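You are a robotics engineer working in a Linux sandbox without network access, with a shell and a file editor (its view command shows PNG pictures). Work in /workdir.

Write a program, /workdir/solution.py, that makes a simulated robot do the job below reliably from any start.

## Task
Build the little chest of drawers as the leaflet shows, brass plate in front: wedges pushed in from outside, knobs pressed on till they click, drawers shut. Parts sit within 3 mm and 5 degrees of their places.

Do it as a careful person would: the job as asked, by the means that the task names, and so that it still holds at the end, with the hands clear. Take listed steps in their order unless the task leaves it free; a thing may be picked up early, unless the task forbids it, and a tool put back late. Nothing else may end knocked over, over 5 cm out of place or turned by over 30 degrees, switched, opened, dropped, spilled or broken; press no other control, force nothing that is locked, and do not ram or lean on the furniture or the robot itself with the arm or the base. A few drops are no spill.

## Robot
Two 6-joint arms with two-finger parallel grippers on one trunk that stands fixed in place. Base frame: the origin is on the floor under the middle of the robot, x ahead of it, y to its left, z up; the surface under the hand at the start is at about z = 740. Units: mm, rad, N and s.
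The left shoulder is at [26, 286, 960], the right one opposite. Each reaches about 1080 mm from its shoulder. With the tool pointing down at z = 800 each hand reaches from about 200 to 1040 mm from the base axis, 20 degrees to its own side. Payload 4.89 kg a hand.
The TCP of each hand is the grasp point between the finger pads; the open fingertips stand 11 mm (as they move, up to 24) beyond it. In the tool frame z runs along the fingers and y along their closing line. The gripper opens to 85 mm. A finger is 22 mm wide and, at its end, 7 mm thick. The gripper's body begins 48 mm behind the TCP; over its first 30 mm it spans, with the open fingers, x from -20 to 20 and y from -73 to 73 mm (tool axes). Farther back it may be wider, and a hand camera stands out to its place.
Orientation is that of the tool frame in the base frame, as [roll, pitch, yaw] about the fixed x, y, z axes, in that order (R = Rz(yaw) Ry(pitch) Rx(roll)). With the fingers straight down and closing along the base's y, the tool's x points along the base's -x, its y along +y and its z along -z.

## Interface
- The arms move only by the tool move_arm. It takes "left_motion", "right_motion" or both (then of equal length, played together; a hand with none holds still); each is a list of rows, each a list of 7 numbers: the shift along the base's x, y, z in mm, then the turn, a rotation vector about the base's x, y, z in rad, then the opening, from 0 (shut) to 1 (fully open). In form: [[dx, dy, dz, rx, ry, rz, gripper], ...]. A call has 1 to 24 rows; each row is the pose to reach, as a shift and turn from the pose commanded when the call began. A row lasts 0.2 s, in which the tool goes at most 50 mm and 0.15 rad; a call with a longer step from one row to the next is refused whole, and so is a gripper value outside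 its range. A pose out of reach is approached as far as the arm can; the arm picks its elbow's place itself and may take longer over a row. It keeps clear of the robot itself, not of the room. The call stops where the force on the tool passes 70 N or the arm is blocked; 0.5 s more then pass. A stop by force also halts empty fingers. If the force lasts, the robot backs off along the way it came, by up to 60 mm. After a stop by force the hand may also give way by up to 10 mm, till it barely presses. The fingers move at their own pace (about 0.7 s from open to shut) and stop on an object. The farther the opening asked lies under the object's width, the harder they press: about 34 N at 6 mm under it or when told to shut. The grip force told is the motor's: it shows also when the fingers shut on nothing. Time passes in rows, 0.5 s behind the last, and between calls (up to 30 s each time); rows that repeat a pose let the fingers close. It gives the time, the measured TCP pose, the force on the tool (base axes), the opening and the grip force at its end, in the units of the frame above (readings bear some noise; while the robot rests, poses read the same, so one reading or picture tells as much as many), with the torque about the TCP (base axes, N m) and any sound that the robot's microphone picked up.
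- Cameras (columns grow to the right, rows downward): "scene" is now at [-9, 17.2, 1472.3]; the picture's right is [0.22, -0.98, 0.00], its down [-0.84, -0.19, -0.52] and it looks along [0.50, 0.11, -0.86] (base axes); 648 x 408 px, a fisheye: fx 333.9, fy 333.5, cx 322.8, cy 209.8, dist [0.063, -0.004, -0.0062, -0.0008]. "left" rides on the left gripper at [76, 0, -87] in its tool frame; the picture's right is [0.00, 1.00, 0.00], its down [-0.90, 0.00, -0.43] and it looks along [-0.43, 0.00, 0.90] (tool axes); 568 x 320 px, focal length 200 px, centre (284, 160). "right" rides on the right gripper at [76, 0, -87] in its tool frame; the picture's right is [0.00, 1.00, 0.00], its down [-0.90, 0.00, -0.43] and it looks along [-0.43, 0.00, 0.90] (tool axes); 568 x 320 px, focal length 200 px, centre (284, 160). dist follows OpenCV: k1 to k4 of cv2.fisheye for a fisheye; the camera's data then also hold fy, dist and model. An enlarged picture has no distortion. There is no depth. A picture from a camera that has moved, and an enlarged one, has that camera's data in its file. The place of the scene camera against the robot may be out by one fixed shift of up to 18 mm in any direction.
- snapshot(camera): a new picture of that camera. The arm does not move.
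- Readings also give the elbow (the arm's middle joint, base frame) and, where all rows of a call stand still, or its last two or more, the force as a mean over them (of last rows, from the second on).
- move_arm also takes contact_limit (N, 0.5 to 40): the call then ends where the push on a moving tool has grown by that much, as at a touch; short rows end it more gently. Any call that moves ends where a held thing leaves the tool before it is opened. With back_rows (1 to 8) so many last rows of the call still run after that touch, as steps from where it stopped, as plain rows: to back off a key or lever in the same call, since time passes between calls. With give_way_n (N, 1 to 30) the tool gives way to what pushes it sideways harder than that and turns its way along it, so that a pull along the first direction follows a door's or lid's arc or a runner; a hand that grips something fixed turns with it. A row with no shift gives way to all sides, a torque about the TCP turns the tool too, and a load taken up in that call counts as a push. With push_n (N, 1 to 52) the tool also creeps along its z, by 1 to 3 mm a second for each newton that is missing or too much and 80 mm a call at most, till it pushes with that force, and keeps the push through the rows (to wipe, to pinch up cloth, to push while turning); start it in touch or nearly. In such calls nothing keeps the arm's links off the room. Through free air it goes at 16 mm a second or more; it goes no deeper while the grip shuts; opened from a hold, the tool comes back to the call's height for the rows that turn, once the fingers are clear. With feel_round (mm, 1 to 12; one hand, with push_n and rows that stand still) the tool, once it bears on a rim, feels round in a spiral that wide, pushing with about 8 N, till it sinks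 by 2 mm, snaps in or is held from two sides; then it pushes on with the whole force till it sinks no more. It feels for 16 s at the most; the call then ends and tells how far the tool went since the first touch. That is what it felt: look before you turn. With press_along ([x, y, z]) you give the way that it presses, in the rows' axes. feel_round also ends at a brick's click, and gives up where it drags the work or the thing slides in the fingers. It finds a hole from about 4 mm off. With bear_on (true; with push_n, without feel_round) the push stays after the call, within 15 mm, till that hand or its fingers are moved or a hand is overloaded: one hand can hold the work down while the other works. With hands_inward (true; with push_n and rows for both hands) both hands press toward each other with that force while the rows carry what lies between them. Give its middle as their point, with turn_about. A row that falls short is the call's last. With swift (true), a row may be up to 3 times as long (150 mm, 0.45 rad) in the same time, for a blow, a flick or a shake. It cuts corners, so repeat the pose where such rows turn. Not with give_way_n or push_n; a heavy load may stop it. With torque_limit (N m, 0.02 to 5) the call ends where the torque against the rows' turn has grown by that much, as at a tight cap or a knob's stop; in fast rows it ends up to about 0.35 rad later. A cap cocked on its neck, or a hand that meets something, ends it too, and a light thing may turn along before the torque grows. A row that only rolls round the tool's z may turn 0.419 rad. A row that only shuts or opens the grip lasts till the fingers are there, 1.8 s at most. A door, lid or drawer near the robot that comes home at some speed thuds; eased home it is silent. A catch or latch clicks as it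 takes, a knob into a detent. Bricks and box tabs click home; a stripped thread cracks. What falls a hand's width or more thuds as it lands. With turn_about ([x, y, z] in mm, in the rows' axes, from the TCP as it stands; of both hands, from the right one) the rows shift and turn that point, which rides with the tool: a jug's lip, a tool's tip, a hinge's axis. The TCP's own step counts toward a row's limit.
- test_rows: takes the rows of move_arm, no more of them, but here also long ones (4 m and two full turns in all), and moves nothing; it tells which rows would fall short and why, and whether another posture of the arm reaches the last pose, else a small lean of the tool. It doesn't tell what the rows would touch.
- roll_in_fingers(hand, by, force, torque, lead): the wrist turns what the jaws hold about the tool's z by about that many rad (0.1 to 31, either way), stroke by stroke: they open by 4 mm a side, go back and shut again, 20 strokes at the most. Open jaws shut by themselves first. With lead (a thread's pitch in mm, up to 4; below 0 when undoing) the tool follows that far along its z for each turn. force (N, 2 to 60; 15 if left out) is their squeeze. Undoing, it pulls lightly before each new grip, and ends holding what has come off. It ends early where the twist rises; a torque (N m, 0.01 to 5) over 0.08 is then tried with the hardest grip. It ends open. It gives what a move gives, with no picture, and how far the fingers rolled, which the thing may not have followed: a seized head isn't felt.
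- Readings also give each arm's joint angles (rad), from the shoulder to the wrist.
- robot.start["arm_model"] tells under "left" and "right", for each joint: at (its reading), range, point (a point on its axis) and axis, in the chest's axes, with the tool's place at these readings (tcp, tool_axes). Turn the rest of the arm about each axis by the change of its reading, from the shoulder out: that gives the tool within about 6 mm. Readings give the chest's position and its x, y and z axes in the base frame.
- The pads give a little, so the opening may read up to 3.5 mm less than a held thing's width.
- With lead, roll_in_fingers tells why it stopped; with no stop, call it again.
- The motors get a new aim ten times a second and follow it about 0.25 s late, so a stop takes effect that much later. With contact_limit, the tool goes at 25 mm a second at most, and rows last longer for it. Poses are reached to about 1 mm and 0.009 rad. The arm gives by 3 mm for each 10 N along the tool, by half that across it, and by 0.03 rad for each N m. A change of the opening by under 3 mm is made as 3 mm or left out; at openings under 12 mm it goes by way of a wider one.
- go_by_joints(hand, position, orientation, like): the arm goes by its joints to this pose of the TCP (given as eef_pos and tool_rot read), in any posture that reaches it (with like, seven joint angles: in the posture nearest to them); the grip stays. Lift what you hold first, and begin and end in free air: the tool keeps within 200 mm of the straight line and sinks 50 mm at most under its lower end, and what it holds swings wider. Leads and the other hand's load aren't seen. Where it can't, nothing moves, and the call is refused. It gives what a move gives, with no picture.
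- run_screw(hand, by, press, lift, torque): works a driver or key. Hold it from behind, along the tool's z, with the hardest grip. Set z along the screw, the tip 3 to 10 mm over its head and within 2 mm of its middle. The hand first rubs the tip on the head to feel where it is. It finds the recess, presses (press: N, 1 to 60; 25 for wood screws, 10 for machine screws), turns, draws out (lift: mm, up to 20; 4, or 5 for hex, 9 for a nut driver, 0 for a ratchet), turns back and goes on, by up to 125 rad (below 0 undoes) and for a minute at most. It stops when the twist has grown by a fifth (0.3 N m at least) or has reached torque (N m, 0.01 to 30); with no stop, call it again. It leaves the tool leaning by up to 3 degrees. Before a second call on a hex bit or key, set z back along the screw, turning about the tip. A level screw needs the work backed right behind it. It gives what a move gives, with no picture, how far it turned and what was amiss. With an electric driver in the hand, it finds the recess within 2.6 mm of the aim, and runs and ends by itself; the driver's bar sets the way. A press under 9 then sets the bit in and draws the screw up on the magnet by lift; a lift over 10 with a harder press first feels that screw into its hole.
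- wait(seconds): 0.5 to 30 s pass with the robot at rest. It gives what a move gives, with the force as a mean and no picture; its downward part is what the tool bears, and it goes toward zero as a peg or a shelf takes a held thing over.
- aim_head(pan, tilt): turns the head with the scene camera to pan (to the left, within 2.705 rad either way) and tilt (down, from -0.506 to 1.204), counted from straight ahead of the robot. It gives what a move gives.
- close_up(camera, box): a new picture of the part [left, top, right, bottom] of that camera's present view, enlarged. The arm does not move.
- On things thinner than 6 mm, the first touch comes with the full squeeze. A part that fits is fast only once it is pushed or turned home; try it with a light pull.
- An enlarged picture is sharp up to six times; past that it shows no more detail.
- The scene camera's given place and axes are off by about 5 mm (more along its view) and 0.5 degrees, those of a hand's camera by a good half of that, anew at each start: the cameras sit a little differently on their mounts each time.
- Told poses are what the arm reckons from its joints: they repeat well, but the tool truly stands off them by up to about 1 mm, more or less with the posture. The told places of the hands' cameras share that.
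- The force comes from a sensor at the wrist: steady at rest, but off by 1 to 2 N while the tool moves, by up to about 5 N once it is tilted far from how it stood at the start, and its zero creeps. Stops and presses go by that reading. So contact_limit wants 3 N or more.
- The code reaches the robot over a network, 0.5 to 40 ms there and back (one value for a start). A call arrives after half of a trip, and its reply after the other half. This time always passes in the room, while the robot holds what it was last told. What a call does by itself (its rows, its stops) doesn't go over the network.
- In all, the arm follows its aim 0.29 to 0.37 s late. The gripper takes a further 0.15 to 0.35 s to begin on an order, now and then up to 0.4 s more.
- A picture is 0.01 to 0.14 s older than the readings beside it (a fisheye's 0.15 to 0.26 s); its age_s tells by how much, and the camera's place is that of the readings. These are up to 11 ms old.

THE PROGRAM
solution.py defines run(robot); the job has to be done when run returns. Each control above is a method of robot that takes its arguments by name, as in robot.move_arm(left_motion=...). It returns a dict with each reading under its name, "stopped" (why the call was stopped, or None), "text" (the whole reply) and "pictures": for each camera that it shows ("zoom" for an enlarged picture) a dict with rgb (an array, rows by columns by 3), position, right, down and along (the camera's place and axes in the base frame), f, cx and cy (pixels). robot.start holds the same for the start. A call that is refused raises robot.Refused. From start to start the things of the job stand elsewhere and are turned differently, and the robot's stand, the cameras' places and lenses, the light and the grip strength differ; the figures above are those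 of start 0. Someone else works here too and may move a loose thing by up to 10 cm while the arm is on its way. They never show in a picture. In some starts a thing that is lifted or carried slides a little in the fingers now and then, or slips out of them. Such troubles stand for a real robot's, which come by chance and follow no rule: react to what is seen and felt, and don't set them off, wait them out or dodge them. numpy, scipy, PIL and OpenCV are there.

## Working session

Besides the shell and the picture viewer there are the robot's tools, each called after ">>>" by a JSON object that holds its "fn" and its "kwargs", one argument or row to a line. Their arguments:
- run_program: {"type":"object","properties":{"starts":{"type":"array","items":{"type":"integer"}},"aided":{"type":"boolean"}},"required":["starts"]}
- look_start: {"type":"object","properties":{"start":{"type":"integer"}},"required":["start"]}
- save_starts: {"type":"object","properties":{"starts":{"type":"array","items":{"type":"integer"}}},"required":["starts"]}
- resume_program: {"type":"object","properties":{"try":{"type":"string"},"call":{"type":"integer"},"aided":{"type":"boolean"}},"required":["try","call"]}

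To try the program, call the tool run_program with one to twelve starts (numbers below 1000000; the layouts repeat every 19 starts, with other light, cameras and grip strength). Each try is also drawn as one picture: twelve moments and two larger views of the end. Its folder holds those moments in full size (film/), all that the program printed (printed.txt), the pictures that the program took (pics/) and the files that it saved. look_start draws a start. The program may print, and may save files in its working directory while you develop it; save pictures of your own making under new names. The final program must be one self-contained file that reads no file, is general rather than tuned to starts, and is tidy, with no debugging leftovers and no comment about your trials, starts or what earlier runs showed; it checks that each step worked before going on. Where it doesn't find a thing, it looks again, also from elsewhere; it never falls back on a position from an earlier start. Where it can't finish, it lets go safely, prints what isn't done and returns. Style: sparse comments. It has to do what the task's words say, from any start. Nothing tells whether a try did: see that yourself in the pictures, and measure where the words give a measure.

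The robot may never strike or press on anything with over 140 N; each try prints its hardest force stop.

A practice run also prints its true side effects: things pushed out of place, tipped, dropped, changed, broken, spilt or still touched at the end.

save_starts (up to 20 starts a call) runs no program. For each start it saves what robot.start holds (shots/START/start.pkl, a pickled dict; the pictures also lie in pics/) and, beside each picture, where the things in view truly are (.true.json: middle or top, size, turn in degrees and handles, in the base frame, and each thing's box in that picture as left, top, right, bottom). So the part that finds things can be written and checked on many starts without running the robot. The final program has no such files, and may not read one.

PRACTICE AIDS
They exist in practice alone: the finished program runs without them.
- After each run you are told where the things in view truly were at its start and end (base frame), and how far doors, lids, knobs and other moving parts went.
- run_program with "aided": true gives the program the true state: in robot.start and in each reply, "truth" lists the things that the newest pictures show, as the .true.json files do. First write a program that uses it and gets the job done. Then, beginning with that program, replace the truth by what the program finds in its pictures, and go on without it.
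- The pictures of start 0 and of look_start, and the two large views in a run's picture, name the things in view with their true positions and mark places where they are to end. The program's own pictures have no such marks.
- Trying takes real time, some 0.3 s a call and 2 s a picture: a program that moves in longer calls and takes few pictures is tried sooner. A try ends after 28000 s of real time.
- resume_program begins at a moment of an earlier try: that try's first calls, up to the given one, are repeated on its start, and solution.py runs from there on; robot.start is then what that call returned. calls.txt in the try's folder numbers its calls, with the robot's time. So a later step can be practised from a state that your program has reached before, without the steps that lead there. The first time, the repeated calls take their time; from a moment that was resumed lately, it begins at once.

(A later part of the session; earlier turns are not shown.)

```bash
cd /workdir; cat src/j_job.py; cat dev/fake.py dev/build.py
```

```text
# ---------------------------------------------------------------- the job

class Job(Crew):
    def __init__(self, robot):
        super().__init__(robot)
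        self.steps, self.sited, self.courier = list(PLACES), False, None

    def site_plinth(self):
        """Stands the plinth where both hands can work at its front."""
        site, in_the_way = best_site(self.scene, self.hands)
        note('site at', site[:3, 3], heading_of(site[:3, 0]))
        for thing in in_the_way:
            self.carry(thing, shift(*(self.free_spots(thing, site)[0] - thing.middle)[:2]) @ thing.pose)
        self.carry(self.chest, site)
        self.sited = self.chest

    def offset(self, thing, slot):
        """Shift and turn of the thing from the slot, in the chest's axes."""
        return step_between(slot, inv(self.chest.pose) @ thing.pose)

    def shortfall(self, thing, slot, way):
        """How far the thing has yet to go along the way; endless if it is not in line with the slot."""
        offset = self.offset(thing, slot)
        in_line = np.linalg.norm(np.cross(offset[:3], way)) < 3 and np.linalg.norm(offset[3:]) < rad(5)
        return -offset[:3] @ way if in_line and offset[:3] @ way < 3 else np.inf

    def fetch(self, kind, slot, way):
        """Takes up a part so that it can go into the slot; returns the hand."""
        fitting, direction = FITTINGS[kind], self.chest.pose[:3, :3] @ way
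        goals = [shift(*-direction * fitting.short) @ self.chest.pose @ slot @ alike for alike in ALIKE[kind]]

        def judge(things):
            return grasp_plan(self.scene, self.hands, things, goals, direction, fitting.lean, fitting.run - fitting.short)

        if not self.scene.all(kind):
            raise Failed(f'no {kind} is to be seen')
        # A knob that lies is the hardest to hold, so it goes first, to the lower drawers, where the fingers have most room.
        lying = [thing for thing in self.scene.all(kind) if kind == 'knob' and thing.pose[2, 2] < 0.9 and slot[2, 3] < SHELF_LEVEL]
        plan = lying and self.eased_plan(lying, judge) or self.eased_plan(self.scene.all(kind), judge)
        if plan is None:
            raise Failed(f'there is no way to take the {kind}')
        change = ALIKE[kind][plan.goal]
        self.take(plan._replace(grip=change @ plan.grip, alike=plan.alike @ inv(change)))
        return plan.hand

    def insert(self, hand, slot, way):
        """Leads the held part into the chest as far as the fingers can, and lets it go."""
        thing, helper, fitting, level = hand.thing, self.other(hand), FITTINGS[hand.thing.kind], not way[2]

        def tool(short):
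            return self.chest.pose @ shift(*(Z * fitting.play - way * short)) @ slot @ inv(hand.grip)

        away = fitting.run + (18 if level else 25)
        self.make_way(hand)
        self.travel(hand, tool(away))
        for attempt in range(4):
            passing = [tool(away), tool(fitting.short), backed(tool(fitting.short), HOVER)]
            for rank in range(0, 6, 2):
                if attempt != 1 or level or rank:
                    self.watch(helper, passing, thing, rank + 3 * (attempt // 2) + self.streak)
                if self.examine(hand, slot):
                    break
            room, direction = self.room(hand), self.chest.pose[:3, :3] @ way
            short = next((short for short in np.linspace(fitting.short, fitting.short * 1.3, 4)
                          if room.body_gap(hand.hold.body, tool(short), 1) > 0), None)
            if short is None:
                self.courier = None
                raise Failed(f'the {thing.kind} has shifted too far in the fingers')
            held = level and (attempt > 0 or thing.kind == 'knob') and self.steady(helper, passing)
            tries = nudges(self.chest.pose, way)[:1 + 4 * min(attempt + self.streak, 2) * (held or not level)]
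            hand.way_out, clicks = tool(away), self.link.clicks
            inside = max(fitting.inside, short) if level else fitting.inside
            entered = hand.feel_in(tool(fitting.run + 3), tool(inside), fitting.force, tries)
            note('  entered', attempt, entered, short, step_between(tool(inside), hand.pose)[:3] @ self.chest.pose[:3, :3], hand.reading('ft_force'))
            if entered and thing.kind == 'knob':
                hand.press(direction, FIRM, 12)
            if entered and (not level or self.link.clicks > clicks):
                self.let_go(hand)
                return helper.withdraw()
            helper.withdraw()
            if entered:
                if held:
                    self.watch(helper, passing, thing)
                self.examine(hand, slot, direction * (fitting.run - inside))
                out = -self.offset(thing, slot)[:3] @ way
                note('  seen', self.offset(thing, slot) * [1, 1, 1, 57, 57, 57])
                if out < inside + 4:
                    hand.glide(shift(*direction * max(out - short, 0)) @ hand.aim, pace=4, contact_limit=fitting.force)
                    return self.let_go(hand)
            hand.withdraw()
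        raise Failed(f'the {thing.kind} does not go in')

    def push_home(self, hand, thing, slot, way, force):
        """Pushes a part the rest of its way with the shut fingertips; returns the hand that did it."""
        face = place(slot, FACES[thing.kind]) + 14 * Z * (thing.kind == 'drawer' and slot[2, 3] < 1)
        out, direction = self.shortfall(thing, slot, way), self.chest.pose[:3, :3] @ way

        def tool(short, tilt, spin):
            return self.chest.pose @ shift(*face - short * way) @ pointing(heading_of(way), tilt) @ shift(11, 0, -fingertip(0)) @ turn(Z, spin)

        first = self.hands[int(way[0] < 0)] if way[0] else hand
        for pusher, alone in ((first, first is not hand), (first, True), (self.other(first), True)):
            if alone:
                self.make_way(pusher)
            room, helper = self.room(pusher, thing), self.other(pusher)
            for stance in itertools.product((10, 3, 18) if thing.kind == 'wedge' else (42, 35, 50, 28), (0, 180)):
                start, end = tool(out + 12, *stance), tool(-0.8, *stance)
                if not (room.clears(start, gripper(0, 0)) and room.clears(tool(3, *stance), gripper(0, 0))):
                    continue
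                self.travel(pusher, start, 0)
                pusher.way_out = backed(shift(*-6 * direction) @ end, HOVER)
                if force and self.steady(helper, [start, end, pusher.way_out]):
                    pusher.glide(pusher.corrected(tool(3, *stance)), pace=4, contact_limit=8)
                    pusher.press(direction, force, 12)
                else:
                    pusher.glide(pusher.corrected(end), pace=4, contact_limit=8)
                note('  pushed', stance, step_between(end, pusher.pose)[:3] @ self.chest.pose[:3, :3], pusher.reading('ft_force'))
                pusher.way_out, thing.pose = backed(shift(*-6 * direction) @ pusher.aim, HOVER), self.chest.pose @ slot
                pusher.withdraw()
                helper.withdraw()
                return pusher
        raise Failed(f'there is no room to push the {thing.kind}')

    def seat(self, hand, thing, slot, way, clicks):
        """Checks that a part is home; one that goes in sideways is pushed till it is."""
        kind = thing.kind
        for pushes in range(4):
            if pushes or kind == 'knob':
                self.watch(self.other(hand), [], thing)
            self.measure(hand, thing, slot, 1.5 + 5 * np.abs(way), (2, 2, 2), self.chest.pose)
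            out = self.shortfall(thing, slot, way)
            note('  sits', self.offset(thing, slot) * [1, 1, 1, 57, 57, 57])
            pressed = pushes > 0 or kind not in ('wedge', 'knob') or self.link.clicks > clicks
            if pressed and out < (2.2 if pushes < 2 and not way[2] else 3):
                return
            if way[2] or out > FITTINGS[kind].run or pushes == 3:
                break
            firm = kind in ('wedge', 'knob') or pushes > 0 and out > 4
            hand = self.push_home(hand, thing, slot, way, firm * (FIRM + 6 * (pushes + (kind == 'knob'))))
        raise Failed(f'the {kind} does not sit in its place')

    def lodged(self, kind, slot, way):
        """The part that is known to be in the slot, or on its way into it."""
        deep = 3 if way[2] else FITTINGS[kind].run - 2
        return next((thing for thing in self.scene.all(kind) if self.shortfall(thing, slot, way) < deep), None)

    def visit_slot(self, kind, slot, way):
        point = place(self.chest.pose @ slot, SHAPES[kind].middle)
        if way[2]:
            return self.visit(point, 25, 250, heading_of(self.chest.pose[:3, 1]) + (0, 40, -40)[self.streak % 3])
        direction = self.chest.pose[:3, :3] @ way
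        return self.visit(point - 0.5 * FITTINGS[kind].run * direction, 35, 230, heading_of(direction) + (0, 25, -25)[self.streak % 3])

    def look_in_chest(self, kind, slot, way):
        """Looks for a missing part all along its way in."""
        hand, chest, scene = self.visit_slot(kind, slot, way), self.chest, self.scene
        if hand is None:
            raise Failed(f'no hand can look for the {kind} in the chest')
        view, found = hand.look(swollen(chest, 40)), []
        fit = Fit([view], chest.shape, chest.pose, leeway((14, 14, 2), (0.3, 0.3, 4)), scene.besides(chest))
        if scene.sureness(view, chest, fit) < 0.4:
            raise Failed('the chest is not to be seen')
        chest.pose = fit.pose
        for short in range(0, FITTINGS[kind].run + 1, 10):
            thing = Thing(kind, chest.pose @ shift(*-short * way) @ slot)
            fit = Fit([view], thing.shape, thing.pose, leeway(2 + 5 * np.abs(way), (3, 3, 3), chest.pose), scene.besides())
            found.append((scene.sureness(view, thing, fit) * (fit.count > 25), fit.pose))
        sureness, pose = max(found, key=lambda one: one[0])
        note('  in chest', kind, np.array([one[0] for one in found]))
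        if sureness > 0.5:
            scene.things.append(Thing(kind, pose))
        show('in chest', view, scene.besides())

    def mount(self, kind, slot, way):
        thing, clicks = self.lodged(kind, slot, way), self.link.clicks
        if thing and not self.courier:
            hand = self.visit_slot(kind, slot, way)
            if hand is None:
                raise Failed(f'no hand can get a view of the {kind}')
            self.watch(self.other(hand), [], thing)
        else:
            hand = self.courier = self.courier or self.fetch(kind, slot, way)
            thing = hand.thing
            self.insert(hand, slot, way)
            self.courier = None
        try:
            self.seat(hand, thing, slot, way, clicks)
        except TROUBLES:
            self.forget(thing)
            raise
        self.scene.build_in(thing, slot)

    def back_out(self, hand):
        if hand.thing:
            self.link.call('wait', seconds=1.0)
        if hand.thing and not hand.holds():
            self.scene.wanted[hand.thing.kind] += 1
            hand.thing, self.lost_at = None, place(hand.pose @ hand.grip, hand.thing.shape.middle)
        if self.courier is hand and not hand.thing:
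            self.courier = None
        hand.withdraw()

    def put_back(self, hand):
        if hand.thing:
            hand.mishaps[hand.thing.kind] += 1
            self.set_down(hand, hand.source)

    def take_stock(self):
        """Finds out where everything is, at the start and after a setback."""
        for hand in self.hands:
            self.back_out(hand)
        found = self.overview()
        if self.scene.all('plinth'):
            for hand in self.hands:
                if hand.lens is None:
                    self.calibrate(hand)
        if self.sited:
            for thing in found:
                if thing.kind != 'leaflet' and not thing.sure:
                    self.confirm(thing)
            if self.scene.all('plinth') and self.scene.missing(self.steps[0][0]) > 0:
                self.look_in_chest(*self.steps[0])
        self.hunt()
        if self.streak % 3 == 0:
            self.courier = None
        for hand in self.hands:
            if hand is not self.courier:
                self.put_back(hand)
        for hand in self.hands:
            if hand.lens is None:
                self.calibrate(hand)
        if len(self.steps) == len(PLACES) and self.sited is not self.chest and not self.courier and not self.lodged(*self.steps[0]):
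            self.site_plinth()

    def finish(self):
        """Leaves the hands empty and clear of everything."""
        for action, hand in itertools.product((self.back_out, self.put_back, self.lay_down, self.park), self.hands):
            with contextlib.suppress(*TROUBLES):
                action(hand)

    def lay_down(self, hand):
        if hand.thing:
            hand.glide(raised(hand.aim, TABLE - place(hand.pose @ hand.grip, hand.thing.shape.corners)[:, 2].min()), pace=5, contact_limit=6)
            self.let_go(hand)

    def build(self):
        setbacks = 0
        while self.steps and self.streak < 8 and setbacks < 25:
            try:
                if self.streak or not self.sited:
                    self.take_stock()
                checkpoint(self)
                self.mount(*self.steps[0])
                self.steps, self.streak = self.steps[1:], 0
            except TROUBLES as trouble:
                print('Setback:', trouble)
                trace(self, trouble)
                self.streak, setbacks = self.streak + 1, setbacks + 1
        self.finish()
        print('Not done: ' + ', '.join(kind for kind, _, _ in self.steps) if self.steps else 'The chest is built.')


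def run(robot):
    Job(robot).build()
# kinematic stand-in: exact moves, perfect vision
import sys,os
sys.path.insert(0,os.path.dirname(__file__))
import lib
from lib import *
lib.show=lambda *a:None
VERB=os.environ.get('V')
LOG=[]
def quiet(*w):
    if VERB or (isinstance(w[0],str) and any(k in w[0] for k in ('NO STEADY','rearr','AT call','site'))): print('   ',*[round(float(x),2) if isinstance(x,(float,np.floating)) else x for x in w],flush=True)
    if w[0]=='take': LOG.append(f'{w[1][:5]}:{w[2][0]}{w[3]:.1f}')
    if w[0]=='  watch': LOG.append(f'w{w[1]}')
    if w[0]=='  steady': LOG.append(f's{w[3]:.0f}')
    if w[0]=='  pushed': LOG.append(f'p{w[1][0]}')
lib.note=quiet
lib.checkpoint=lambda job:LOG.append('|')
class Robot:
    class Refused(Exception): pass
    def __init__(s,n):
        s.start=pickle.load(open(f'/workdir/shots/{n}/start.pkl','rb')); s.r={k:v for k,v in s.start.items() if k!='pictures'}; s.rows=0; s.calls=0
    def wait(s,seconds): return dict(s.r,text='',stopped=None)
    def move_arm(s,left_motion=None,right_motion=None,**o):
        n='left' if left_motion else 'right'; rows=np.array(left_motion or right_motion); hand=[h for h in s.job.hands if h.name==n][0]
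        assert len(rows)<=24
        prev=np.eye(4)
        for r in rows:
            p=moved(np.eye(4),r[:6]); d,a=gap_between(prev,p); prev=p
            if d>50 or rad(a)>.15: raise s.Refused(f'step {d} {a}')
        s.rows+=len(rows); s.calls+=1
        P=moved(hand.aim,rows[-1,:6]); text=''
        fn=sys._getframe(3).f_code.co_name,sys._getframe(4).f_code.co_name
        if 'contact_limit' in o and fn[1]=='steady': P=raised(P,7)
        if 'contact_limit' in o and fn[1]=='feel_in' and len(rows)>1 and np.allclose(rows[-1],rows[-2]) and abs(rows[-1,2])>.9*np.linalg.norm(rows[-1,:3]): P=raised(P,1.5)
        if 'contact_limit' in o and fn[1]=='press':
            P=moved(hand.aim,rows[-1,:6]*(1.5 if hand.thing else 3)/12); text='heard: snap' if hand.thing else ''
        w=rows[-1,6]*85
        if hand.hold is not None and w<hand.hold.width and (hand.thing or fn[1]=='grasp'): w=hand.hold.width
        s.r[n+'_eef_pos']=P[:3,3].tolist(); s.r[n+'_tool_rot']=Rotation.from_matrix(P[:3,:3]).as_euler('xyz').tolist(); s.r[n+'_grip_width']=w
        return dict(s.r,text=text,stopped='as much as was asked' if 'contact_limit' in o and gap_between(P,moved(hand.aim,rows[-1,:6]))[0]>.1 else None)
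class Fake(Job):
    def overview(s):
        s.park_both()
        if s.scene.table is None:
            table,things,off=pickle.load(open(f'/workdir/data/scene{s.n}.pkl','rb'))
            s.scene.table=table; table.pose=shift(*off[:2])@table.pose; s.scene.things=[Thing(k,shift(*off)@p) for k,p in things]
            s.scene.clutter=lambda v:np.zeros((0,3))
        return []
    def calibrate(s,hand):
        s.make_way(hand); k=0
        for aside,tilt,distance in ((0,5,290),(-95,15,230),(0,30,220),(95,15,230)):
            tool=s.viewpoint(hand,s.chest.middle,heading_of(s.chest.middle-hand.shoulder)+aside,tilt,distance)
            if tool is not None: s.travel(hand,tool); k+=1
        LOG.append(f'cal{k}'); hand.lens=LEVEL
    def inspect(s,hand,thing): thing.sure=True
    def measure(s,hand,thing,*a): pass
    def hunt(s): pass
    def look_in_chest(s,*a): pass
if __name__=='__main__':
  for n in map(int,sys.argv[1:]):
    t=time.time(); LOG.clear(); r=Robot(n); j=r.job=Fake(r); j.n=n
    print('=====',n); j.build(); print(' '.join(LOG)); print('rows',r.rows,'calls',r.calls,'cpu',round(time.time()-t),flush=True)
import glob,sys,re
files=sorted(glob.glob('/workdir/src/*.py'))
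final=sys.argv[1:]==['final']
text=''.join(open(f).read() for f in files if not (final and f.endswith('a_dev.py')))
if final:
    text=re.sub(r'^ *(for k in views: )?(note|show|heard|truly|count_call|checkpoint|trace)\(.*\n','',text,flags=re.M)
elif len(sys.argv)>1:
    text=text.replace('    Job(robot).build()',f"    load_job('/workdir/runs/{sys.argv[1]}/state{sys.argv[2]}.pkl', robot).build()")
open('/workdir/solution.py','w').write(text)
compile(text,'solution.py','exec')
```

```bash
cd /workdir; sed -i 's/def measure(s,hand,thing,\*a): pass/def measure(s,hand,thing,*a): return True/' dev/fake.py; python3 dev/build.py; (timeout 500 python3 dev/fake.py 16 4 0 > /tmp/f1.txt 2>&1 & timeout 500 python3 dev/fake.py 14 18 8 > /tmp/f2.txt 2>&1; wait); cat /tmp/f1.txt /tmp/f2.txt
```

```text
===== 16
    site 6.59 []
    site at [704. 140. 758.] -70.11
      rearrange knob block inf 0.47 0.65
The chest is built.
cal4 cal4 plint:l0.2 | left :l1.9 w10 | right:l0.6 w14 | parti:l0.9 w11 | back:l3.1 w25 | cover:l0.2 w21 | wedge:l0.7 w22 s20 p10 w18 | wedge:l2.5 w9 s20 p10 w25 | shelf:l1.3 w10 p42 w4 | shelf:l1.2 w11 p42 w5 | drawe:l0.4 w13 p42 w2 | drawe:l0.4 w13 p42 w3 | drawe:l0.4 w9 p42 w2 | drawe:l0.4 w11 p42 w5 | knob :r0.7 knob:l3.2 w6 s0 w5 | knob:r2.4 w10 s0 w6 | knob:r2.4 w2 s0 w5 | knob:r2.4 w3 s0 w5
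rows 2924 calls 340 cpu 71
===== 4
    site 11.87 ['drawer']
    site at [680. -40. 758.] -137.64
      rearrange wedge 5.57 0.97 2.71
      rearrange wedge 5.33 0.57 1.46
      rearrange knob block inf 0.55 0.75
The chest is built.
cal4 cal4 drawe:l0.2 plint:r0.4 | left :l0.5 w20 | right:l0.3 w25 | parti:l0.3 w22 | back:l0.6 w6 | cover:l0.3 w13 | wedge:r2.7 wedge:l1.1 w23 s20 p10 w23 | wedge:r1.5 wedge:r0.6 w20 s20 p10 w22 | shelf:l1.3 w8 p42 w2 | shelf:r1.4 w10 p42 w2 | drawe:l0.4 w11 p42 w2 | drawe:l0.4 w15 p42 w2 | drawe:l0.4 w7 p42 w1 | drawe:l0.4 w12 p42 w3 | knob :r0.7 knob:r2.3 w3 s20 w4 | knob:r2.4 w4 s0 w4 | knob:r2.4 w3 s20 w4 | knob:l2.4 w12 s0 w5
rows 3039 calls 376 cpu 166
===== 0
    site 9.38 ['wedge']
    site at [512.  20. 758.] -94.13
The chest is built.
cal4 cal4 wedge:l0.2 plint:l0.2 | left :l0.2 w18 | right:l0.2 w19 | parti:l0.2 w16 | back:l0.3 w13 | cover:r0.2 w19 | wedge:r1.1 w5 s20 p10 w20 | wedge:r1.4 w17 s20 p10 w20 | shelf:r1.3 w9 p42 w4 | shelf:l1.3 w8 p42 w3 | drawe:l0.4 w10 p42 w3 | drawe:l0.4 w10 p42 w1 | drawe:l0.5 w4 p42 w3 | drawe:r3.0 w6 p42 w1 | knob:r2.3 w4 s0 w4 | knob:r2.3 w3 s0 w3 | knob:r2.4 w3 s0 w2 | knob:r2.5 w3 s0 w2
rows 2852 calls 346 cpu 70
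===== 14
    site 5.14 []
    site at [500.  56. 758.] -93.57
      rearrange wedge 4.94 0.62 1.67
      rearrange shelf inf 1.26 1.52
      rearrange drawer 6.88 0.36 0.83
      rearrange knob block 4.88 0.83 1.01
The chest is built.
cal4 cal4 plint:r0.2 | left :l0.2 w17 | right:l0.2 w17 | parti:l0.2 w15 | back:l0.3 w13 | cover:r0.2 w19 | wedge:l0.7 w26 s20 p10 w18 | wedge:l1.7 wedge:r0.6 w28 s20 p10 w16 | shelf:l1.3 w6 p42 w4 | shelf:l1.5 shelf:l1.3 w9 p42 w2 | drawe:l0.4 w10 p42 w3 | drawe:l0.5 w10 p42 w2 | drawe:l0.9 w6 p42 w3 | drawe:l0.8 drawe:r0.5 w2 p42 w0 | knob :r1.0 knob:l2.0 w7 s0 w3 | knob:r3.7 w6 s0 w4 | knob:r2.3 w4 s0 w2 | knob:r2.4 w3 s0 w2
rows 2965 calls 363 cpu 113
===== 18
    site 3.3 []
    site at [584.   8. 758.] -100.0
The chest is built.
cal4 cal4 plint:r0.6 | left :l0.2 w25 | right:l0.2 w26 | parti:l0.2 w26 | back:l0.3 w14 | cover:l0.3 w24 | wedge:r1.1 w9 s20 p10 w31 | wedge:r2.2 w14 s20 p10 w27 | shelf:r1.3 w10 p42 w2 | shelf:l1.3 w11 p42 w4 | drawe:l0.4 w11 p42 w2 | drawe:l0.4 w13 p42 w3 | drawe:l0.4 w7 p42 w2 | drawe:r3.0 w8 p42 w1 | knob:r2.2 w5 s20 w5 | knob:r2.3 w2 s0 w3 | knob:r2.3 w2 s20 w6 | knob:r2.5 w2 s0 w4
rows 2875 calls 340 cpu 68
===== 8
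    site 6.77 []
    site at [656. 128. 758.] -130.26
The chest is built.
cal4 cal4 plint:l0.2 | left :l1.1 w22 | right:l0.4 w27 | parti:l0.6 w24 | back:l3.2 w21 | cover:l0.2 w15 | wedge:l1.3 w21 s20 p10 w24 | wedge:r0.9 w21 s20 p10 w22 | shelf:l1.2 w7 p42 w3 | shelf:l1.4 w12 p42 w5 | drawe:l0.4 w9 p42 w2 | drawe:l0.4 w12 p42 w3 | drawe:l0.4 w6 p42 w1 | drawe:l0.4 w9 p42 w5 | knob:l2.5 w3 s0 w4 | knob:r2.5 w7 s20 w4 | knob:l2.5 w10 s0 w4 | knob:r2.5 w9 s20 w4
rows 2839 calls 334 cpu 83
```

>>> {"fn": "run_program", "kwargs": {
  "starts": [54,42,38,46],
  "aided": true
}}

```text
start 54: the program ran to its end; ended at 1169 s after 660 calls; force stops 0; side effects: none; picture: runs/019_start54/film.png
truly, at the start (base frame, mm): chest plinth middle [658.0, 179.0, 749.0], turned -118.0 degrees; left chest side middle [968.0, 229.0, 813.0], turned -148.0 degrees; right chest side middle [866.0, 165.0, 813.0], turned -148.0 degrees; chest partition middle [917.0, 197.0, 796.0], turned -148.0 degrees; chest backboard middle [960.0, 127.0, 789.0], turned -148.0 degrees; chest shelf middle [394.0, -71.0, 744.0], turned -173.0 degrees; chest shelf middle [498.0, -161.0, 744.0], turned 21.0 degrees; chest cover board middle [812.0, 343.0, 757.0], turned -137.0 degrees; tusk wedge middle [773.0, -20.0, 747.0], turned -131.0 degrees; tusk wedge middle [691.0, -121.0, 747.0], turned -84.0 degrees; small drawer middle [567.0, 58.0, 758.0], turned -139.0 degrees; small drawer middle [482.0, -19.0, 758.0], turned -150.0 degrees; small drawer middle [636.0, -33.0, 758.0], turned -134.0 degrees; small drawer middle [583.0, -112.0, 758.0], turned -130.0 degrees; drawer knob middle [596.0, -205.0, 763.0], turned -128.0 degrees; drawer knob middle [626.0, -229.0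, 763.0], turned -128.0 degrees
truly, at the end (base frame, mm): chest plinth middle [711.0, 141.0, 749.0], turned -71.0 degrees; left chest side middle [691.0, 202.0, 809.0], turned -71.0 degrees; right chest side middle [732.0, 80.0, 809.0], turned -71.0 degrees; chest partition middle [706.0, 139.0, 792.0], turned -71.0 degrees; chest backboard middle [748.0, 154.0, 797.0], turned 109.0 degrees; chest shelf middle [697.0, 170.0, 799.0], turned -71.0 degrees; chest shelf middle [717.0, 109.0, 799.0], turned 109.0 degrees; chest cover board middle [711.0, 141.0, 857.0], turned 109.0 degrees; tusk wedge middle [731.0, 82.0, 859.0], turned 109.0 degrees; tusk wedge middle [691.0, 200.0, 859.0], turned -71.0 degrees; small drawer middle [696.0, 170.0, 776.0], turned -71.0 degrees; small drawer middle [717.0, 109.0, 776.0], turned -71.0 degrees; small drawer middle [717.0, 110.0, 821.0], turned -71.0 degrees; small drawer middle [697.0, 170.0, 821.0], turned -71.0 degrees; drawer knob middle [674.0, 95.0, 776.0], turned -71.0 degrees; drawer knob middle [674.0, 95.0, 821.0], turned -71.0 degrees
63.0] small [-31.0, -4.1, 63.0] drawer[32.4, -50.3, 18.0]
  inspect knob 0.8 120 [0.26 0.68 0.34 0.01 0.   0.  ]
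  at grasp [ 0.84 -0.64 -0.03] [0.3 0.5 1.3]
  width 14.9 [0.2 0.4 1.3]
  watch 4 [0.11 0.16 0.21]
      TRUE [709.0, 142.0, 749.0] -71.0 left s[-63.2, 0.6, 51.0] right [64.5, -0.0, 51.0] partit[0.3, -5.4, 34.0] backbo[0.7, 38.9, 39.0] shelf[-32.0, -3.8, 41.0] shelf[32.5, -3.8, 41.0] cover [-0.0, -0.0, 99.0] tusk w[62.3, -0.3, 101.0] tusk w[-62.3, 0.3, 101.0] small [-32.0, -3.8, 18.0] small [32.2, -4.7, 18.0] small [32.2, -4.7, 63.0] small [-31.0, -4.1, 63.0] drawer[32.4, -50.3, 18.0] drawer[32.1, -75.6, 64.0]
      TRUE [709.0, 142.0, 749.0] -71.0 left s[-63.2, 0.6, 51.0] right [64.5, -0.0, 51.0] partit[0.3, -5.4, 34.0] backbo[0.7, 38.9, 39.0] shelf[-32.0, -3.8, 41.0] shelf[32.5, -3.8, 41.0] cover [-0.0, -0.0, 99.0] tusk w[62.3, -0.3, 101.0] tusk w[-62.3, 0.3, 101.0] small [-32.0, -3.8, 18.0] small [32.2, -4.7, 18.0] small [32.2, -4.7, 63.0] small [-31.0, -4.1, 63.0] drawer[32.4, -50.3, 18.0] drawer[32.1, -75.6, 64.0]
   fit plinth 1 368 0.59
   fit plinth 0 831 0.62
   fit knob 1 106 0.74
   fit knob 0 78 0.87
  measure [ 1.3  0.5  0.2  0.  -0.1 -0. ] [-0.1  0.3  0.4] [-0.8 -0.9 -0.3]
  steady [ 0.85 -0.61 -0.71] [-6.6  2.4 33. ] 0.0
   feel [-0.63 -0.2  -0.28] [0.7 2.  2.5]
  entered 0 True 0.0 [-0.01 -0.66 -0.28] [0.7 2.  2.5]
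  HEARD 650 heard: snap
   press 1.65
  watch 5 [0.2  0.25 0.31]
      TRUE [711.0, 141.0, 749.0] -71.0 left s[-64.2, 0.9, 51.0] right [64.5, -0.0, 51.0] partit[0.3, -5.4, 34.0] backbo[-0.2, 39.2, 39.0] shelf[-32.0, -3.8, 41.0] shelf[32.2, -4.7, 41.0] cover [-0.0, 0.0, 99.0] tusk w[62.3, -0.3, 101.0] tusk w[-62.3, 0.3, 101.0] small [-32.3, -4.7, 18.0] small [32.2, -4.7, 18.0] small [31.3, -4.4, 63.0] small [-32.0, -3.8, 63.0] drawer[31.4, -50.0, 18.0] drawer[31.4, -50.0, 63.0]
      TRUE [711.0, 141.0, 749.0] -71.0 left s[-64.2, 0.9, 51.0] right [64.5, -0.0, 51.0] partit[0.3, -5.4, 34.0] backbo[-0.2, 39.2, 39.0] shelf[-32.0, -3.8, 41.0] shelf[32.2, -4.7, 41.0] cover [-0.0, 0.0, 99.0] tusk w[62.3, -0.3, 101.0] tusk w[-62.3, 0.3, 101.0] small [-32.3, -4.7, 18.0] small [32.2, -4.7, 18.0] small [31.3, -4.4, 63.0] small [-32.0, -3.8, 63.0] drawer[31.4, -50.0, 18.0] drawer[31.4, -50.0, 63.0]
   fit plinth 1 841 0.55
   fit plinth 0 1137 0.66
   fit knob 1 102 0.74
   fit knob 0 120 0.8
  measure [-1.1 -1.1  0.1  0.1 -0.1 -0.4] [ 2.  -0.7  0.2] [ 1.  -1.9 -1.1]
  sits [-0.29  0.34 -0.58 -0.23  0.24 -0.41]
The chest is built.

start 42: the program ran to its end; ended at 1501 s after 831 calls; force stops 0; side effects: none; picture: runs/019_start42/film.png
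truly, at the start (base frame, mm): chest plinth middle [737.0, -14.0, 749.0], turned 136.0 degrees; left chest side middle [860.0, 203.0, 813.0], turned -150.0 degrees; right chest side middle [756.0, 143.0, 813.0], turned -150.0 degrees; chest partition middle [808.0, 173.0, 796.0], turned -150.0 degrees; chest backboard middle [849.0, 102.0, 789.0], turned -150.0 degrees; chest shelf middle [517.0, 171.0, 744.0], turned 19.0 degrees; chest shelf middle [648.0, -261.0, 744.0], turned -145.0 degrees; chest cover board middle [733.0, 339.0, 757.0], turned 35.0 degrees; tusk wedge middle [722.0, -136.0, 747.0], turned -129.0 degrees; tusk wedge middle [565.0, -151.0, 747.0], turned -81.0 degrees; small drawer middle [591.0, 94.0, 758.0], turned -133.0 degrees; small drawer middle [457.0, 16.0, 758.0], turned -136.0 degrees; small drawer middle [608.0, -36.0, 758.0], turned -132.0 degrees; small drawer middle [459.0, -82.0, 758.0], turned -136.0 degrees; drawer knob middle [490.0, -175.0, 763.0], turned -121.0 degrees; drawer knob middle [534.0, -168.0, 747.0], turned 157.0 degrees
truly, at the end (base frame, mm): chest plinth middle [679.0, -39.0, 749.0], turned -138.0 degrees; left chest side middle [727.0, 3.0, 809.0], turned -138.0 degrees; right chest side middle [756.0, 143.0, 813.0], turned -150.0 degrees; chest partition middle [808.0, 173.0, 796.0], turned -150.0 degrees; chest backboard middle [849.0, 102.0, 789.0], turned -150.0 degrees; chest shelf middle [517.0, 171.0, 744.0], turned 19.0 degrees; chest shelf middle [648.0, -261.0, 744.0], turned -145.0 degrees; chest cover board middle [733.0, 339.0, 757.0], turned 35.0 degrees; tusk wedge middle [722.0, -136.0, 747.0], turned -129.0 degrees; tusk wedge middle [565.0, -151.0, 747.0], turned -81.0 degrees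; small drawer middle [591.0, 94.0, 758.0], turned -133.0 degrees; small drawer middle [457.0, 16.0, 758.0], turned -136.0 degrees; small drawer middle [331.0, -40.0, 758.0], turned -133.0 degrees; small drawer middle [459.0, -82.0, 758.0], turned -136.0 degrees; drawer knob middle [490.0, -175.0, 763.0], turned -121.0 degrees; drawer knob middle [534.0, -168.0, 747.0], turned 157.0 degrees
usk w[33.0, 100.9, -11.0]
      TRUE [679.0, -39.0, 749.0] -138.0 left s[-63.8, 0.9, 51.0] tusk w[33.0, 100.9, -11.0]
      TRUE [679.0, -39.0, 749.0] -138.0 left s[-63.8, 0.9, 51.0] tusk w[33.0, 100.9, -11.0]
      TRUE [679.0, -39.0, 749.0] -138.0 left s[-63.8, 0.9, 51.0] tusk w[33.0, 100.9, -11.0]
      TRUE [679.0, -39.0, 749.0] -138.0 left s[-63.8, 0.9, 51.0] tusk w[33.0, 100.9, -11.0]
      TRUE [679.0, -39.0, 749.0] -138.0 left s[-63.8, 0.9, 51.0] tusk w[33.0, 100.9, -11.0]
      TRUE [679.0, -39.0, 749.0] -138.0 left s[-63.8, 0.9, 51.0] tusk w[33.0, 100.9, -11.0]
      TRUE [679.0, -39.0, 749.0] -138.0 left s[-63.8, 0.9, 51.0] tusk w[33.0, 100.9, -11.0]
      TRUE [679.0, -39.0, 749.0] -138.0 left s[-63.8, 0.9, 51.0] tusk w[33.0, 100.9, -11.0]
      TRUE [679.0, -39.0, 749.0] -138.0 left s[-63.8, 0.9, 51.0] tusk w[33.0, 100.9, -11.0]
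      TRUE [679.0, -39.0, 749.0] -138.0 left s[-63.8, 0.9, 51.0] tusk w[33.0, 100.9, -11.0]
      TRUE [679.0, -39.0, 749.0] -138.0 left s[-63.8, 0.9, 51.0] tusk w[33.0, 100.9, -11.0]
      TRUE [679.0, -39.0, 749.0] -138.0 left s[-63.8, 0.9, 51.0] tusk w[33.0, 100.9, -11.0]
      TRUE [679.0, -39.0, 749.0] -138.0 left s[-63.8, 0.9, 51.0] tusk w[33.0, 100.9, -11.0]
      TRUE [679.0, -39.0, 749.0] -138.0 left s[-63.8, 0.9, 51.0] tusk w[33.0, 100.9, -11.0]
      TRUE [679.0, -39.0, 749.0] -138.0 left s[-63.8, 0.9, 51.0] tusk w[33.0, 100.9, -11.0]
      TRUE [679.0, -39.0, 749.0] -138.0 left s[-63.8, 0.9, 51.0] tusk w[33.0, 100.9, -11.0]
      TRUE [679.0, -39.0, 749.0] -138.0 left s[-63.8, 0.9, 51.0] tusk w[33.0, 100.9, -11.0]
      TRUE [679.0, -39.0, 749.0] -138.0 left s[-63.8, 0.9, 51.0] tusk w[33.0, 100.9, -11.0]
      TRUE [679.0, -39.0, 749.0] -138.0 left s[-63.8, 0.9, 51.0] tusk w[33.0, 100.9, -11.0]
      TRUE [679.0, -39.0, 749.0] -138.0 left s[-63.8, 0.9, 51.0] tusk w[33.0, 100.9, -11.0]
      TRUE [679.0, -39.0, 749.0] -138.0 left s[-63.8, 0.9, 51.0] tusk w[33.0, 100.9, -11.0]
      TRUE [679.0, -39.0, 749.0] -138.0 left s[-63.8, 0.9, 51.0] tusk w[33.0, 100.9, -11.0]
      TRUE [679.0, -39.0, 749.0] -138.0 left s[-63.8, 0.9, 51.0] tusk w[33.0, 100.9, -11.0]
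      TRUE [679.0, -39.0, 749.0] -138.0 left s[-63.8, 0.9, 51.0] tusk w[33.0, 100.9, -11.0]
== call 830 clock 1497.2 real 1748 cpu 109: right side
Setback: no right side is to be seen
  AT call 830 Failed fetch:1933 < mount:2079
Not done: right side, partition, back, cover, wedge, wedge, shelf, shelf, drawer, drawer, drawer, drawer, knob, knob, knob, knob

start 38: the program ran to its end; ended at 1204 s after 700 calls; force stops 1, the hardest at 70 N; side effects: none; picture: runs/019_start38/film.png
truly, at the start (base frame, mm): chest plinth middle [412.0, 34.0, 749.0], turned -99.0 degrees; left chest side middle [449.0, 305.0, 813.0], turned -83.0 degrees; right chest side middle [463.0, 186.0, 813.0], turned -83.0 degrees; chest partition middle [456.0, 246.0, 796.0], turned -83.0 degrees; chest backboard middle [537.0, 256.0, 789.0], turned -83.0 degrees; chest shelf middle [310.0, -328.0, 744.0], turned 169.0 degrees; chest shelf middle [464.0, -312.0, 744.0], turned -83.0 degrees; chest cover board middle [311.0, 260.0, 757.0], turned -89.0 degrees; tusk wedge middle [525.0, -20.0, 747.0], turned 161.0 degrees; tusk wedge middle [600.0, -96.0, 747.0], turned 114.0 degrees; small drawer middle [262.0, 7.0, 758.0], turned -69.0 degrees; small drawer middle [291.0, -164.0, 758.0], turned -120.0 degrees; small drawer middle [411.0, -117.0, 758.0], turned -104.0 degrees; small drawer middle [419.0, -222.0, 758.0], turned -96.0 degrees; drawer knob middle [636.0, -233.0, 763.0], turned -69.0 degrees; drawer knob middle [672.0, -219.0, 763.0], turned -69.0 degrees
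truly, at the end (base frame, mm): chest plinth middle [519.0, 17.0, 749.0], turned -93.0 degrees; left chest side middle [523.0, 81.0, 809.0], turned -93.0 degrees; right chest side middle [516.0, -47.0, 809.0], turned -93.0 degrees; chest partition middle [513.0, 17.0, 792.0], turned -93.0 degrees; chest backboard middle [558.0, 15.0, 797.0], turned -93.0 degrees; chest shelf middle [514.0, 50.0, 799.0], turned -93.0 degrees; chest shelf middle [513.0, -15.0, 799.0], turned -93.0 degrees; chest cover board middle [519.0, 17.0, 857.0], turned -93.0 degrees; tusk wedge middle [516.0, -45.0, 859.0], turned 87.0 degrees; tusk wedge middle [522.0, 80.0, 859.0], turned -93.0 degrees; small drawer middle [513.0, -14.0, 776.0], turned -93.0 degrees; small drawer middle [516.0, 49.0, 776.0], turned -93.0 degrees; small drawer middle [516.0, 49.0, 821.0], turned -93.0 degrees; small drawer middle [513.0, -14.0, 821.0], turned -93.0 degrees; drawer knob middle [468.0, -12.0, 821.0], turned -93.0 degrees; drawer knob middle [471.0, 52.0, 776.0], turned -93.0 degrees
3.0] small [32.3, -5.3, 63.0] drawer[-32.4, -50.8, 18.0]
  inspect knob 0.8 112 [ 0.22  0.04  0.11 -0.01 -0.   -0.  ]
  at grasp [ 0.16 -0.06  0.24] [ 1.  -0.5  0.8]
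  width 14.4 [ 1.  -0.6  0.8]
  watch 2 [0.23 0.28]
      TRUE [518.0, 18.0, 749.0] -93.0 left s[-64.1, -0.4, 51.0] right [64.1, 0.4, 51.0] partit[0.3, -6.0, 34.0] backbo[0.0, 38.1, 39.0] shelf[-32.7, -6.7, 41.0] shelf[32.3, -4.3, 41.0] cover [0.0, 0.0, 99.0] tusk w[62.1, -0.7, 101.0] tusk w[-62.1, -0.2, 101.0] small [31.3, -5.4, 18.0] small [-31.8, -4.7, 18.0] small [-32.8, -4.7, 63.0] small [32.3, -5.3, 63.0] drawer[32.0, -75.4, 63.0] drawer[-32.4, -50.8, 18.0]
      TRUE [518.0, 18.0, 749.0] -93.0 left s[-64.1, -0.4, 51.0] right [64.1, 0.4, 51.0] partit[0.3, -6.0, 34.0] backbo[0.0, 38.1, 39.0] shelf[-32.7, -6.7, 41.0] shelf[32.3, -4.3, 41.0] cover [0.0, 0.0, 99.0] tusk w[62.1, -0.7, 101.0] tusk w[-62.1, -0.2, 101.0] small [31.3, -5.4, 18.0] small [-31.8, -4.7, 18.0] small [-32.8, -4.7, 63.0] small [32.3, -5.3, 63.0] drawer[32.0, -75.4, 63.0] drawer[-32.4, -50.8, 18.0]
   fit plinth 1 411 0.52
   fit plinth 0 869 0.67
   fit knob 1 95 0.75
   fit knob 0 71 0.85
  measure [ 0.5  0.3 -0.3  0.1  1.1 -0. ] [0.7 0.1 0.1] [ 0.  -0.5  0.2]
  steady [ 0.42 -0.63 -0.17] [-6.4  4.6 33.2] 0.0
   feel [-0.36  0.28  0.4 ] [-0.6 -0.7  0.4]
  entered 0 True 0.0 [-0.26 -0.37  0.4 ] [-0.6 -0.7  0.4]
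  HEARD 691 heard: snap
   press 0.77
  watch 2 [0.22 0.35]
      TRUE [519.0, 17.0, 749.0] -93.0 left s[-64.1, 0.6, 51.0] right [64.1, 0.4, 51.0] partit[0.3, -6.0, 34.0] backbo[-0.0, 39.1, 39.0] shelf[-32.7, -6.7, 41.0] shelf[32.3, -4.3, 41.0] cover [0.0, -0.0, 99.0] tusk w[62.1, 0.2, 101.0] tusk w[-63.1, -0.3, 101.0] small [31.3, -4.4, 18.0] small [-31.8, -4.7, 18.0] small [-31.8, -4.7, 63.0] small [31.3, -4.4, 63.0] drawer[31.6, -49.4, 63.0] drawer[-32.4, -49.8, 18.0]
      TRUE [519.0, 17.0, 749.0] -93.0 left s[-64.1, 0.6, 51.0] right [64.1, 0.4, 51.0] partit[0.3, -6.0, 34.0] backbo[-0.0, 39.1, 39.0] shelf[-32.7, -6.7, 41.0] shelf[32.3, -4.3, 41.0] cover [0.0, -0.0, 99.0] tusk w[62.1, 0.2, 101.0] tusk w[-63.1, -0.3, 101.0] small [31.3, -4.4, 18.0] small [-31.8, -4.7, 18.0] small [-31.8, -4.7, 63.0] small [31.3, -4.4, 63.0] drawer[31.6, -49.4, 63.0] drawer[-32.4, -49.8, 18.0]
   fit plinth 1 886 0.48
   fit plinth 0 1154 0.62
   fit knob 1 109 0.79
   fit knob 0 129 0.82
  measure [ 0.1 -0.6 -1.1  0.   0.2 -0.5] [ 1.1 -0.9  0.1] [ 0.2 -1.  -0.1]
  sits [-0.41  0.83 -0.83 -0.42 -0.21 -0.68]
The chest is built.

start 46: the program ran to its end; ended at 657 s after 390 calls; force stops 0; side effects: none; picture: runs/019_start46/film.png
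truly, at the start (base frame, mm): chest plinth middle [659.0, 116.0, 749.0], turned -135.0 degrees; left chest side middle [943.0, 275.0, 813.0], turned -136.0 degrees; right chest side middle [857.0, 192.0, 813.0], turned -136.0 degrees; chest partition middle [900.0, 233.0, 796.0], turned -136.0 degrees; chest backboard middle [957.0, 174.0, 789.0], turned -136.0 degrees; chest shelf middle [308.0, -78.0, 744.0], turned 134.0 degrees; chest shelf middle [424.0, -157.0, 744.0], turned -130.0 degrees; chest cover board middle [759.0, 338.0, 757.0], turned -143.0 degrees; tusk wedge middle [683.0, -7.0, 747.0], turned 138.0 degrees; tusk wedge middle [610.0, -161.0, 747.0], turned -163.0 degrees; small drawer middle [477.0, 110.0, 758.0], turned -134.0 degrees; small drawer middle [425.0, -19.0, 758.0], turned -153.0 degrees; small drawer middle [539.0, -1.0, 758.0], turned -115.0 degrees; small drawer middle [510.0, -106.0, 758.0], turned -125.0 degrees; drawer knob middle [509.0, -210.0, 763.0], turned -144.0 degrees; drawer knob middle [531.0, -241.0, 763.0], turned -144.0 degrees
truly, at the end (base frame, mm): chest plinth middle [664.0, 119.0, 749.0], turned -129.0 degrees; left chest side middle [705.0, 170.0, 809.0], turned -129.0 degrees; right chest side middle [621.0, 68.0, 809.0], turned -130.0 degrees; chest partition middle [659.0, 123.0, 792.0], turned -129.0 degrees; chest backboard middle [696.0, 99.0, 828.0], turned 51.0 degrees; chest shelf middle [308.0, -78.0, 744.0], turned 134.0 degrees; chest shelf middle [424.0, -157.0, 744.0], turned -130.0 degrees; chest cover board middle [759.0, 338.0, 757.0], turned -143.0 degrees; tusk wedge middle [683.0, -7.0, 747.0], turned 138.0 degrees; tusk wedge middle [610.0, -161.0, 747.0], turned -163.0 degrees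; small drawer middle [477.0, 110.0, 758.0], turned -134.0 degrees; small drawer middle [425.0, -19.0, 758.0], turned -153.0 degrees; small drawer middle [539.0, -1.0, 758.0], turned -115.0 degrees; small drawer middle [510.0, -106.0, 758.0], turned -125.0 degrees; drawer knob middle [509.0, -210.0, 763.0], turned -144.0 degrees; drawer knob middle [531.0, -241.0, 763.0], turned -144.0 degrees
0, 119.0, 749.0] -129.0 left s[-65.4, -0.2, 51.0] right [66.7, -1.3, 51.0] partit[0.0, -6.4, 34.0] backbo[-4.6, 37.5, 70.0]
== call 371 clock 638.2 real 923 cpu 91: back
Setback: there is no way to take the back
  AT call 371 Failed fetch:1938 < mount:2079
      TRUE [664.0, 119.0, 749.0] -129.0 left s[-65.4, -0.2, 51.0] right [66.7, -1.3, 51.0] partit[0.0, -6.4, 34.0] backbo[-4.6, 37.5, 70.0]
      TRUE [664.0, 119.0, 749.0] -129.0 left s[-65.4, -0.2, 51.0] right [66.7, -1.3, 51.0] partit[0.0, -6.4, 34.0] backbo[-4.6, 37.5, 70.0]
      TRUE [664.0, 119.0, 749.0] -129.0 left s[-65.4, -0.2, 51.0] right [66.7, -1.3, 51.0] partit[0.0, -6.4, 34.0] backbo[-4.6, 37.5, 70.0]
      TRUE [664.0, 119.0, 749.0] -129.0 left s[-65.4, -0.2, 51.0] right [66.7, -1.3, 51.0] partit[0.0, -6.4, 34.0] backbo[-4.6, 37.5, 70.0]
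missing {} gone []
== call 378 clock 645.8 real 934 cpu 95: back
Setback: there is no way to take the back
  AT call 378 Failed fetch:1938 < mount:2079
      TRUE [664.0, 119.0, 749.0] -129.0 left s[-65.4, -0.2, 51.0] right [66.7, -1.3, 51.0] partit[0.0, -6.4, 34.0] backbo[-4.6, 37.5, 70.0]
      TRUE [664.0, 119.0, 749.0] -129.0 left s[-65.4, -0.2, 51.0] right [66.7, -1.3, 51.0] partit[0.0, -6.4, 34.0] backbo[-4.6, 37.5, 70.0]
      TRUE [664.0, 119.0, 749.0] -129.0 left s[-65.4, -0.2, 51.0] right [66.7, -1.3, 51.0] partit[0.0, -6.4, 34.0] backbo[-4.6, 37.5, 70.0]
      TRUE [664.0, 119.0, 749.0] -129.0 left s[-65.4, -0.2, 51.0] right [66.7, -1.3, 51.0] partit[0.0, -6.4, 34.0] backbo[-4.6, 37.5, 70.0]
missing {} gone []
== call 384 clock 651.2 real 944 cpu 98: back
Setback: there is no way to take the back
  AT call 384 Failed fetch:1938 < mount:2079
      TRUE [664.0, 119.0, 749.0] -129.0 left s[-65.4, -0.2, 51.0] right [66.7, -1.3, 51.0] partit[0.0, -6.4, 34.0] backbo[-4.6, 37.5, 70.0]
      TRUE [664.0, 119.0, 749.0] -129.0 left s[-65.4, -0.2, 51.0] right [66.7, -1.3, 51.0] partit[0.0, -6.4, 34.0] backbo[-4.6, 37.5, 70.0]
      TRUE [664.0, 119.0, 749.0] -129.0 left s[-65.4, -0.2, 51.0] right [66.7, -1.3, 51.0] partit[0.0, -6.4, 34.0] backbo[-4.6, 37.5, 70.0]
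      TRUE [664.0, 119.0, 749.0] -129.0 left s[-65.4, -0.2, 51.0] right [66.7, -1.3, 51.0] partit[0.0, -6.4, 34.0] backbo[-4.6, 37.5, 70.0]
missing {} gone []
== call 390 clock 656.9 real 955 cpu 102: back
Setback: there is no way to take the back
  AT call 390 Failed fetch:1938 < mount:2079
Not done: back, cover, wedge, wedge, shelf, shelf, drawer, drawer, drawer, drawer, knob, knob, knob, knob
```

```bash
cd /workdir; grep -v 'TRUE\|   fit' runs/019_start42/printed.txt | head -90 | cut -c1-220; ls runs/019_start42/seen | head -50
```

```text
missing {} gone []
lens left 4 [ 2.3  -4.55 -8.51  0.09 -0.09  0.03] [736.5  -14.4  758.12] 1.82
lens right 4 [-0.72  1.71  0.09  0.42 -0.09  0.03] [737.18 -15.23 758.04] 1.84
site 11.51 ['drawer']
site at [680. -40. 758.] -138.81
take drawer left 0.16 [608.35 -37.36 740.09]
  inspect drawer 0.78 409 [-0.24  0.49  0.36  0.01  0.02  0.5 ]
  at grasp [0.07 0.23 0.32] [-0.2 -0.2  0.2]
  width 50.9 [-0.3 -0.4  0.5]
   feel [ 0.96 -0.16  2.27] [-0.4  0.2  0.2]
  down 0.22 [-0.4  0.2  0.2]
  inspect drawer 0.82 409 [ 0.62 -0.43  0.2   0.03  0.02 -0.43]
take plinth right 0.4 [737.18 -15.23 758.04]
  inspect plinth 0.75 569 [-0.02  0.18  0.48 -0.04 -0.05 -0.02]
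  at grasp [ 0.21 -0.17  0.2 ] [-0.2 -0.2  0.6]
  width 51.5 [-0.7 -1.2  3.4]
   feel [0.01 0.26 2.49] [-0.1  0.4 -2.1]
  down 0.47 [-0.1  0.4 -2.1]
  inspect plinth 0.77 572 [-0.11  0.21  0.16 -0.04 -0.08  0.16]
== call 77 clock 156.3 real 266 cpu 34: left side
take left side left 0.49 [862.66 203.58 761.64]
  inspect left side 0.64 188 [-2.53 -1.16  0.49  0.03 -0.01  0.07]
  at grasp [0.35 0.24 0.55] [ 0.1 -0.5  0.3]
  width 12.0 [ 0.1 -0.4  0.6]
  watch 22 [-1.42 -1.34 -1.13]
  measure [-0.4 -0.5  0.2 -0.3  0.1 -0. ] [-0.6  0.7 -0.1] [ 0.9 -0.7 -0.4]
   feel [ 0.6  -0.19  1.37] [-0.9 -0.2  3.6]
  entered 0 True 0.0 [-0.32  0.54  1.37] [-0.9 -0.2  3.6]
  measure [ 0.4 -0.5  0.4  0.  -0.1 -0.2] [ 0.2 -0.6  0.3] [ 0.4 -0.5 -0.6]
  sits [ 0.04  0.47 -0.03  0.05 -0.18 -0.28]
== call 105 clock 202.8 real 338 cpu 38: right side
take right side left 0.26 [756.02 142.11 762.06]
  inspect right side 0.67 161 [-0.08  0.41  0.24  0.01  0.01  0.12]
  at grasp [ 0.03  0.41 -0.15] [0.2 0.  0.3]
  width 12.0 [ 0.6 -0.1  0.7]
  STOPPED 116 stopped in row 5 (left hand): the held thing left the tool; the commanded pose is now the measured one
Setback: the right side slipped out of the left hand
  AT call 116 Failed follow:1191 < glide:1199 < take:1747 < fetch:1940 < mount:2079
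missing {'right side': 1} gone []
  in chest right side [0.01 0.01]
== call 218 clock 400.9 real 549 cpu 46: right side
Setback: no right side is to be seen
  AT call 218 Failed fetch:1933 < mount:2079
missing {'right side': 1} gone []
  in chest right side [0.   0.01]
== call 319 clock 581.2 real 712 cpu 55: right side
Setback: no right side is to be seen
  AT call 319 Failed fetch:1933 < mount:2079
missing {'right side': 1} gone []
  in chest right side [0.01 0.01]
== call 421 clock 766.8 real 929 cpu 68: right side
Setback: no right side is to be seen
  AT call 421 Failed fetch:1933 < mount:2079
missing {'right side': 1} gone []
  in chest right side [0.01 0.01]
== call 523 clock 949.9 real 1131 cpu 80: right side
Setback: no right side is to be seen
  AT call 523 Failed fetch:1933 < mount:2079
missing {'right side': 1} gone []
  in chest right side [0.   0.01]
== call 626 clock 1133.5 real 1352 cpu 89: right side
Setback: no right side is to be seen
  AT call 626 Failed fetch:1933 < mount:2079
missing {'right side': 1} gone []
  in chest right side [0.01 0.01]
== call 728 clock 1315.9 real 1566 cpu 99: right side
Setback: no right side is to be seen
  AT call 728 Failed fetch:1933 < mount:2079
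missing {'right side': 1} gone []
  in chest right side [0.01 0.01]
== call 830 clock 1497.2 real 1748 cpu 109: right side
Setback: no right side is to be seen
  AT call 830 Failed fetch:1933 < mount:2079
Not done: right side, partition, back, cover, wedge, wedge, shelf, shelf, drawer, drawer, drawer, drawer, knob, knob, knob, knob
0008_overview.jpg
0008_overview.pkl
0012_calibrate.jpg
0012_calibrate.pkl
0015_calibrate.jpg
0015_calibrate.pkl
0018_calibrate.jpg
0018_calibrate.pkl
0021_calibrate.jpg
0021_calibrate.pkl
0025_calibrate.jpg
0025_calibrate.pkl
0028_calibrate.jpg
0028_calibrate.pkl
0031_calibrate.jpg
0031_calibrate.pkl
0034_calibrate.jpg
0034_calibrate.pkl
0040_inspect_drawer.jpg
0040_inspect_drawer.pkl
0054_inspect_drawer.jpg
0054_inspect_drawer.pkl
0060_inspect_plinth.jpg
0060_inspect_plinth.pkl
0077_inspect_plinth.jpg
0077_inspect_plinth.pkl
0083_inspect_left_side.jpg
0083_inspect_left_side.pkl
0095_left_side_0.jpg
0095_left_side_0.pkl
0095_left_side_1.jpg
0095_left_side_1.pkl
0105_left_side_0.jpg
0105_left_side_0.pkl
0105_left_side_1.jpg
0105_left_side_1.pkl
0109_inspect_right_side.jpg
0109_inspect_right_side.pkl
0124_overview.jpg
0124_overview.pkl
0127_in_chest.jpg
0127_in_chest.pkl
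0131_hunt.jpg
0131_hunt.pkl
0134_hunt.jpg
0134_hunt.pkl
0138_hunt.jpg
0138_hunt.pkl
0141_hunt.jpg
0141_hunt.pkl
```

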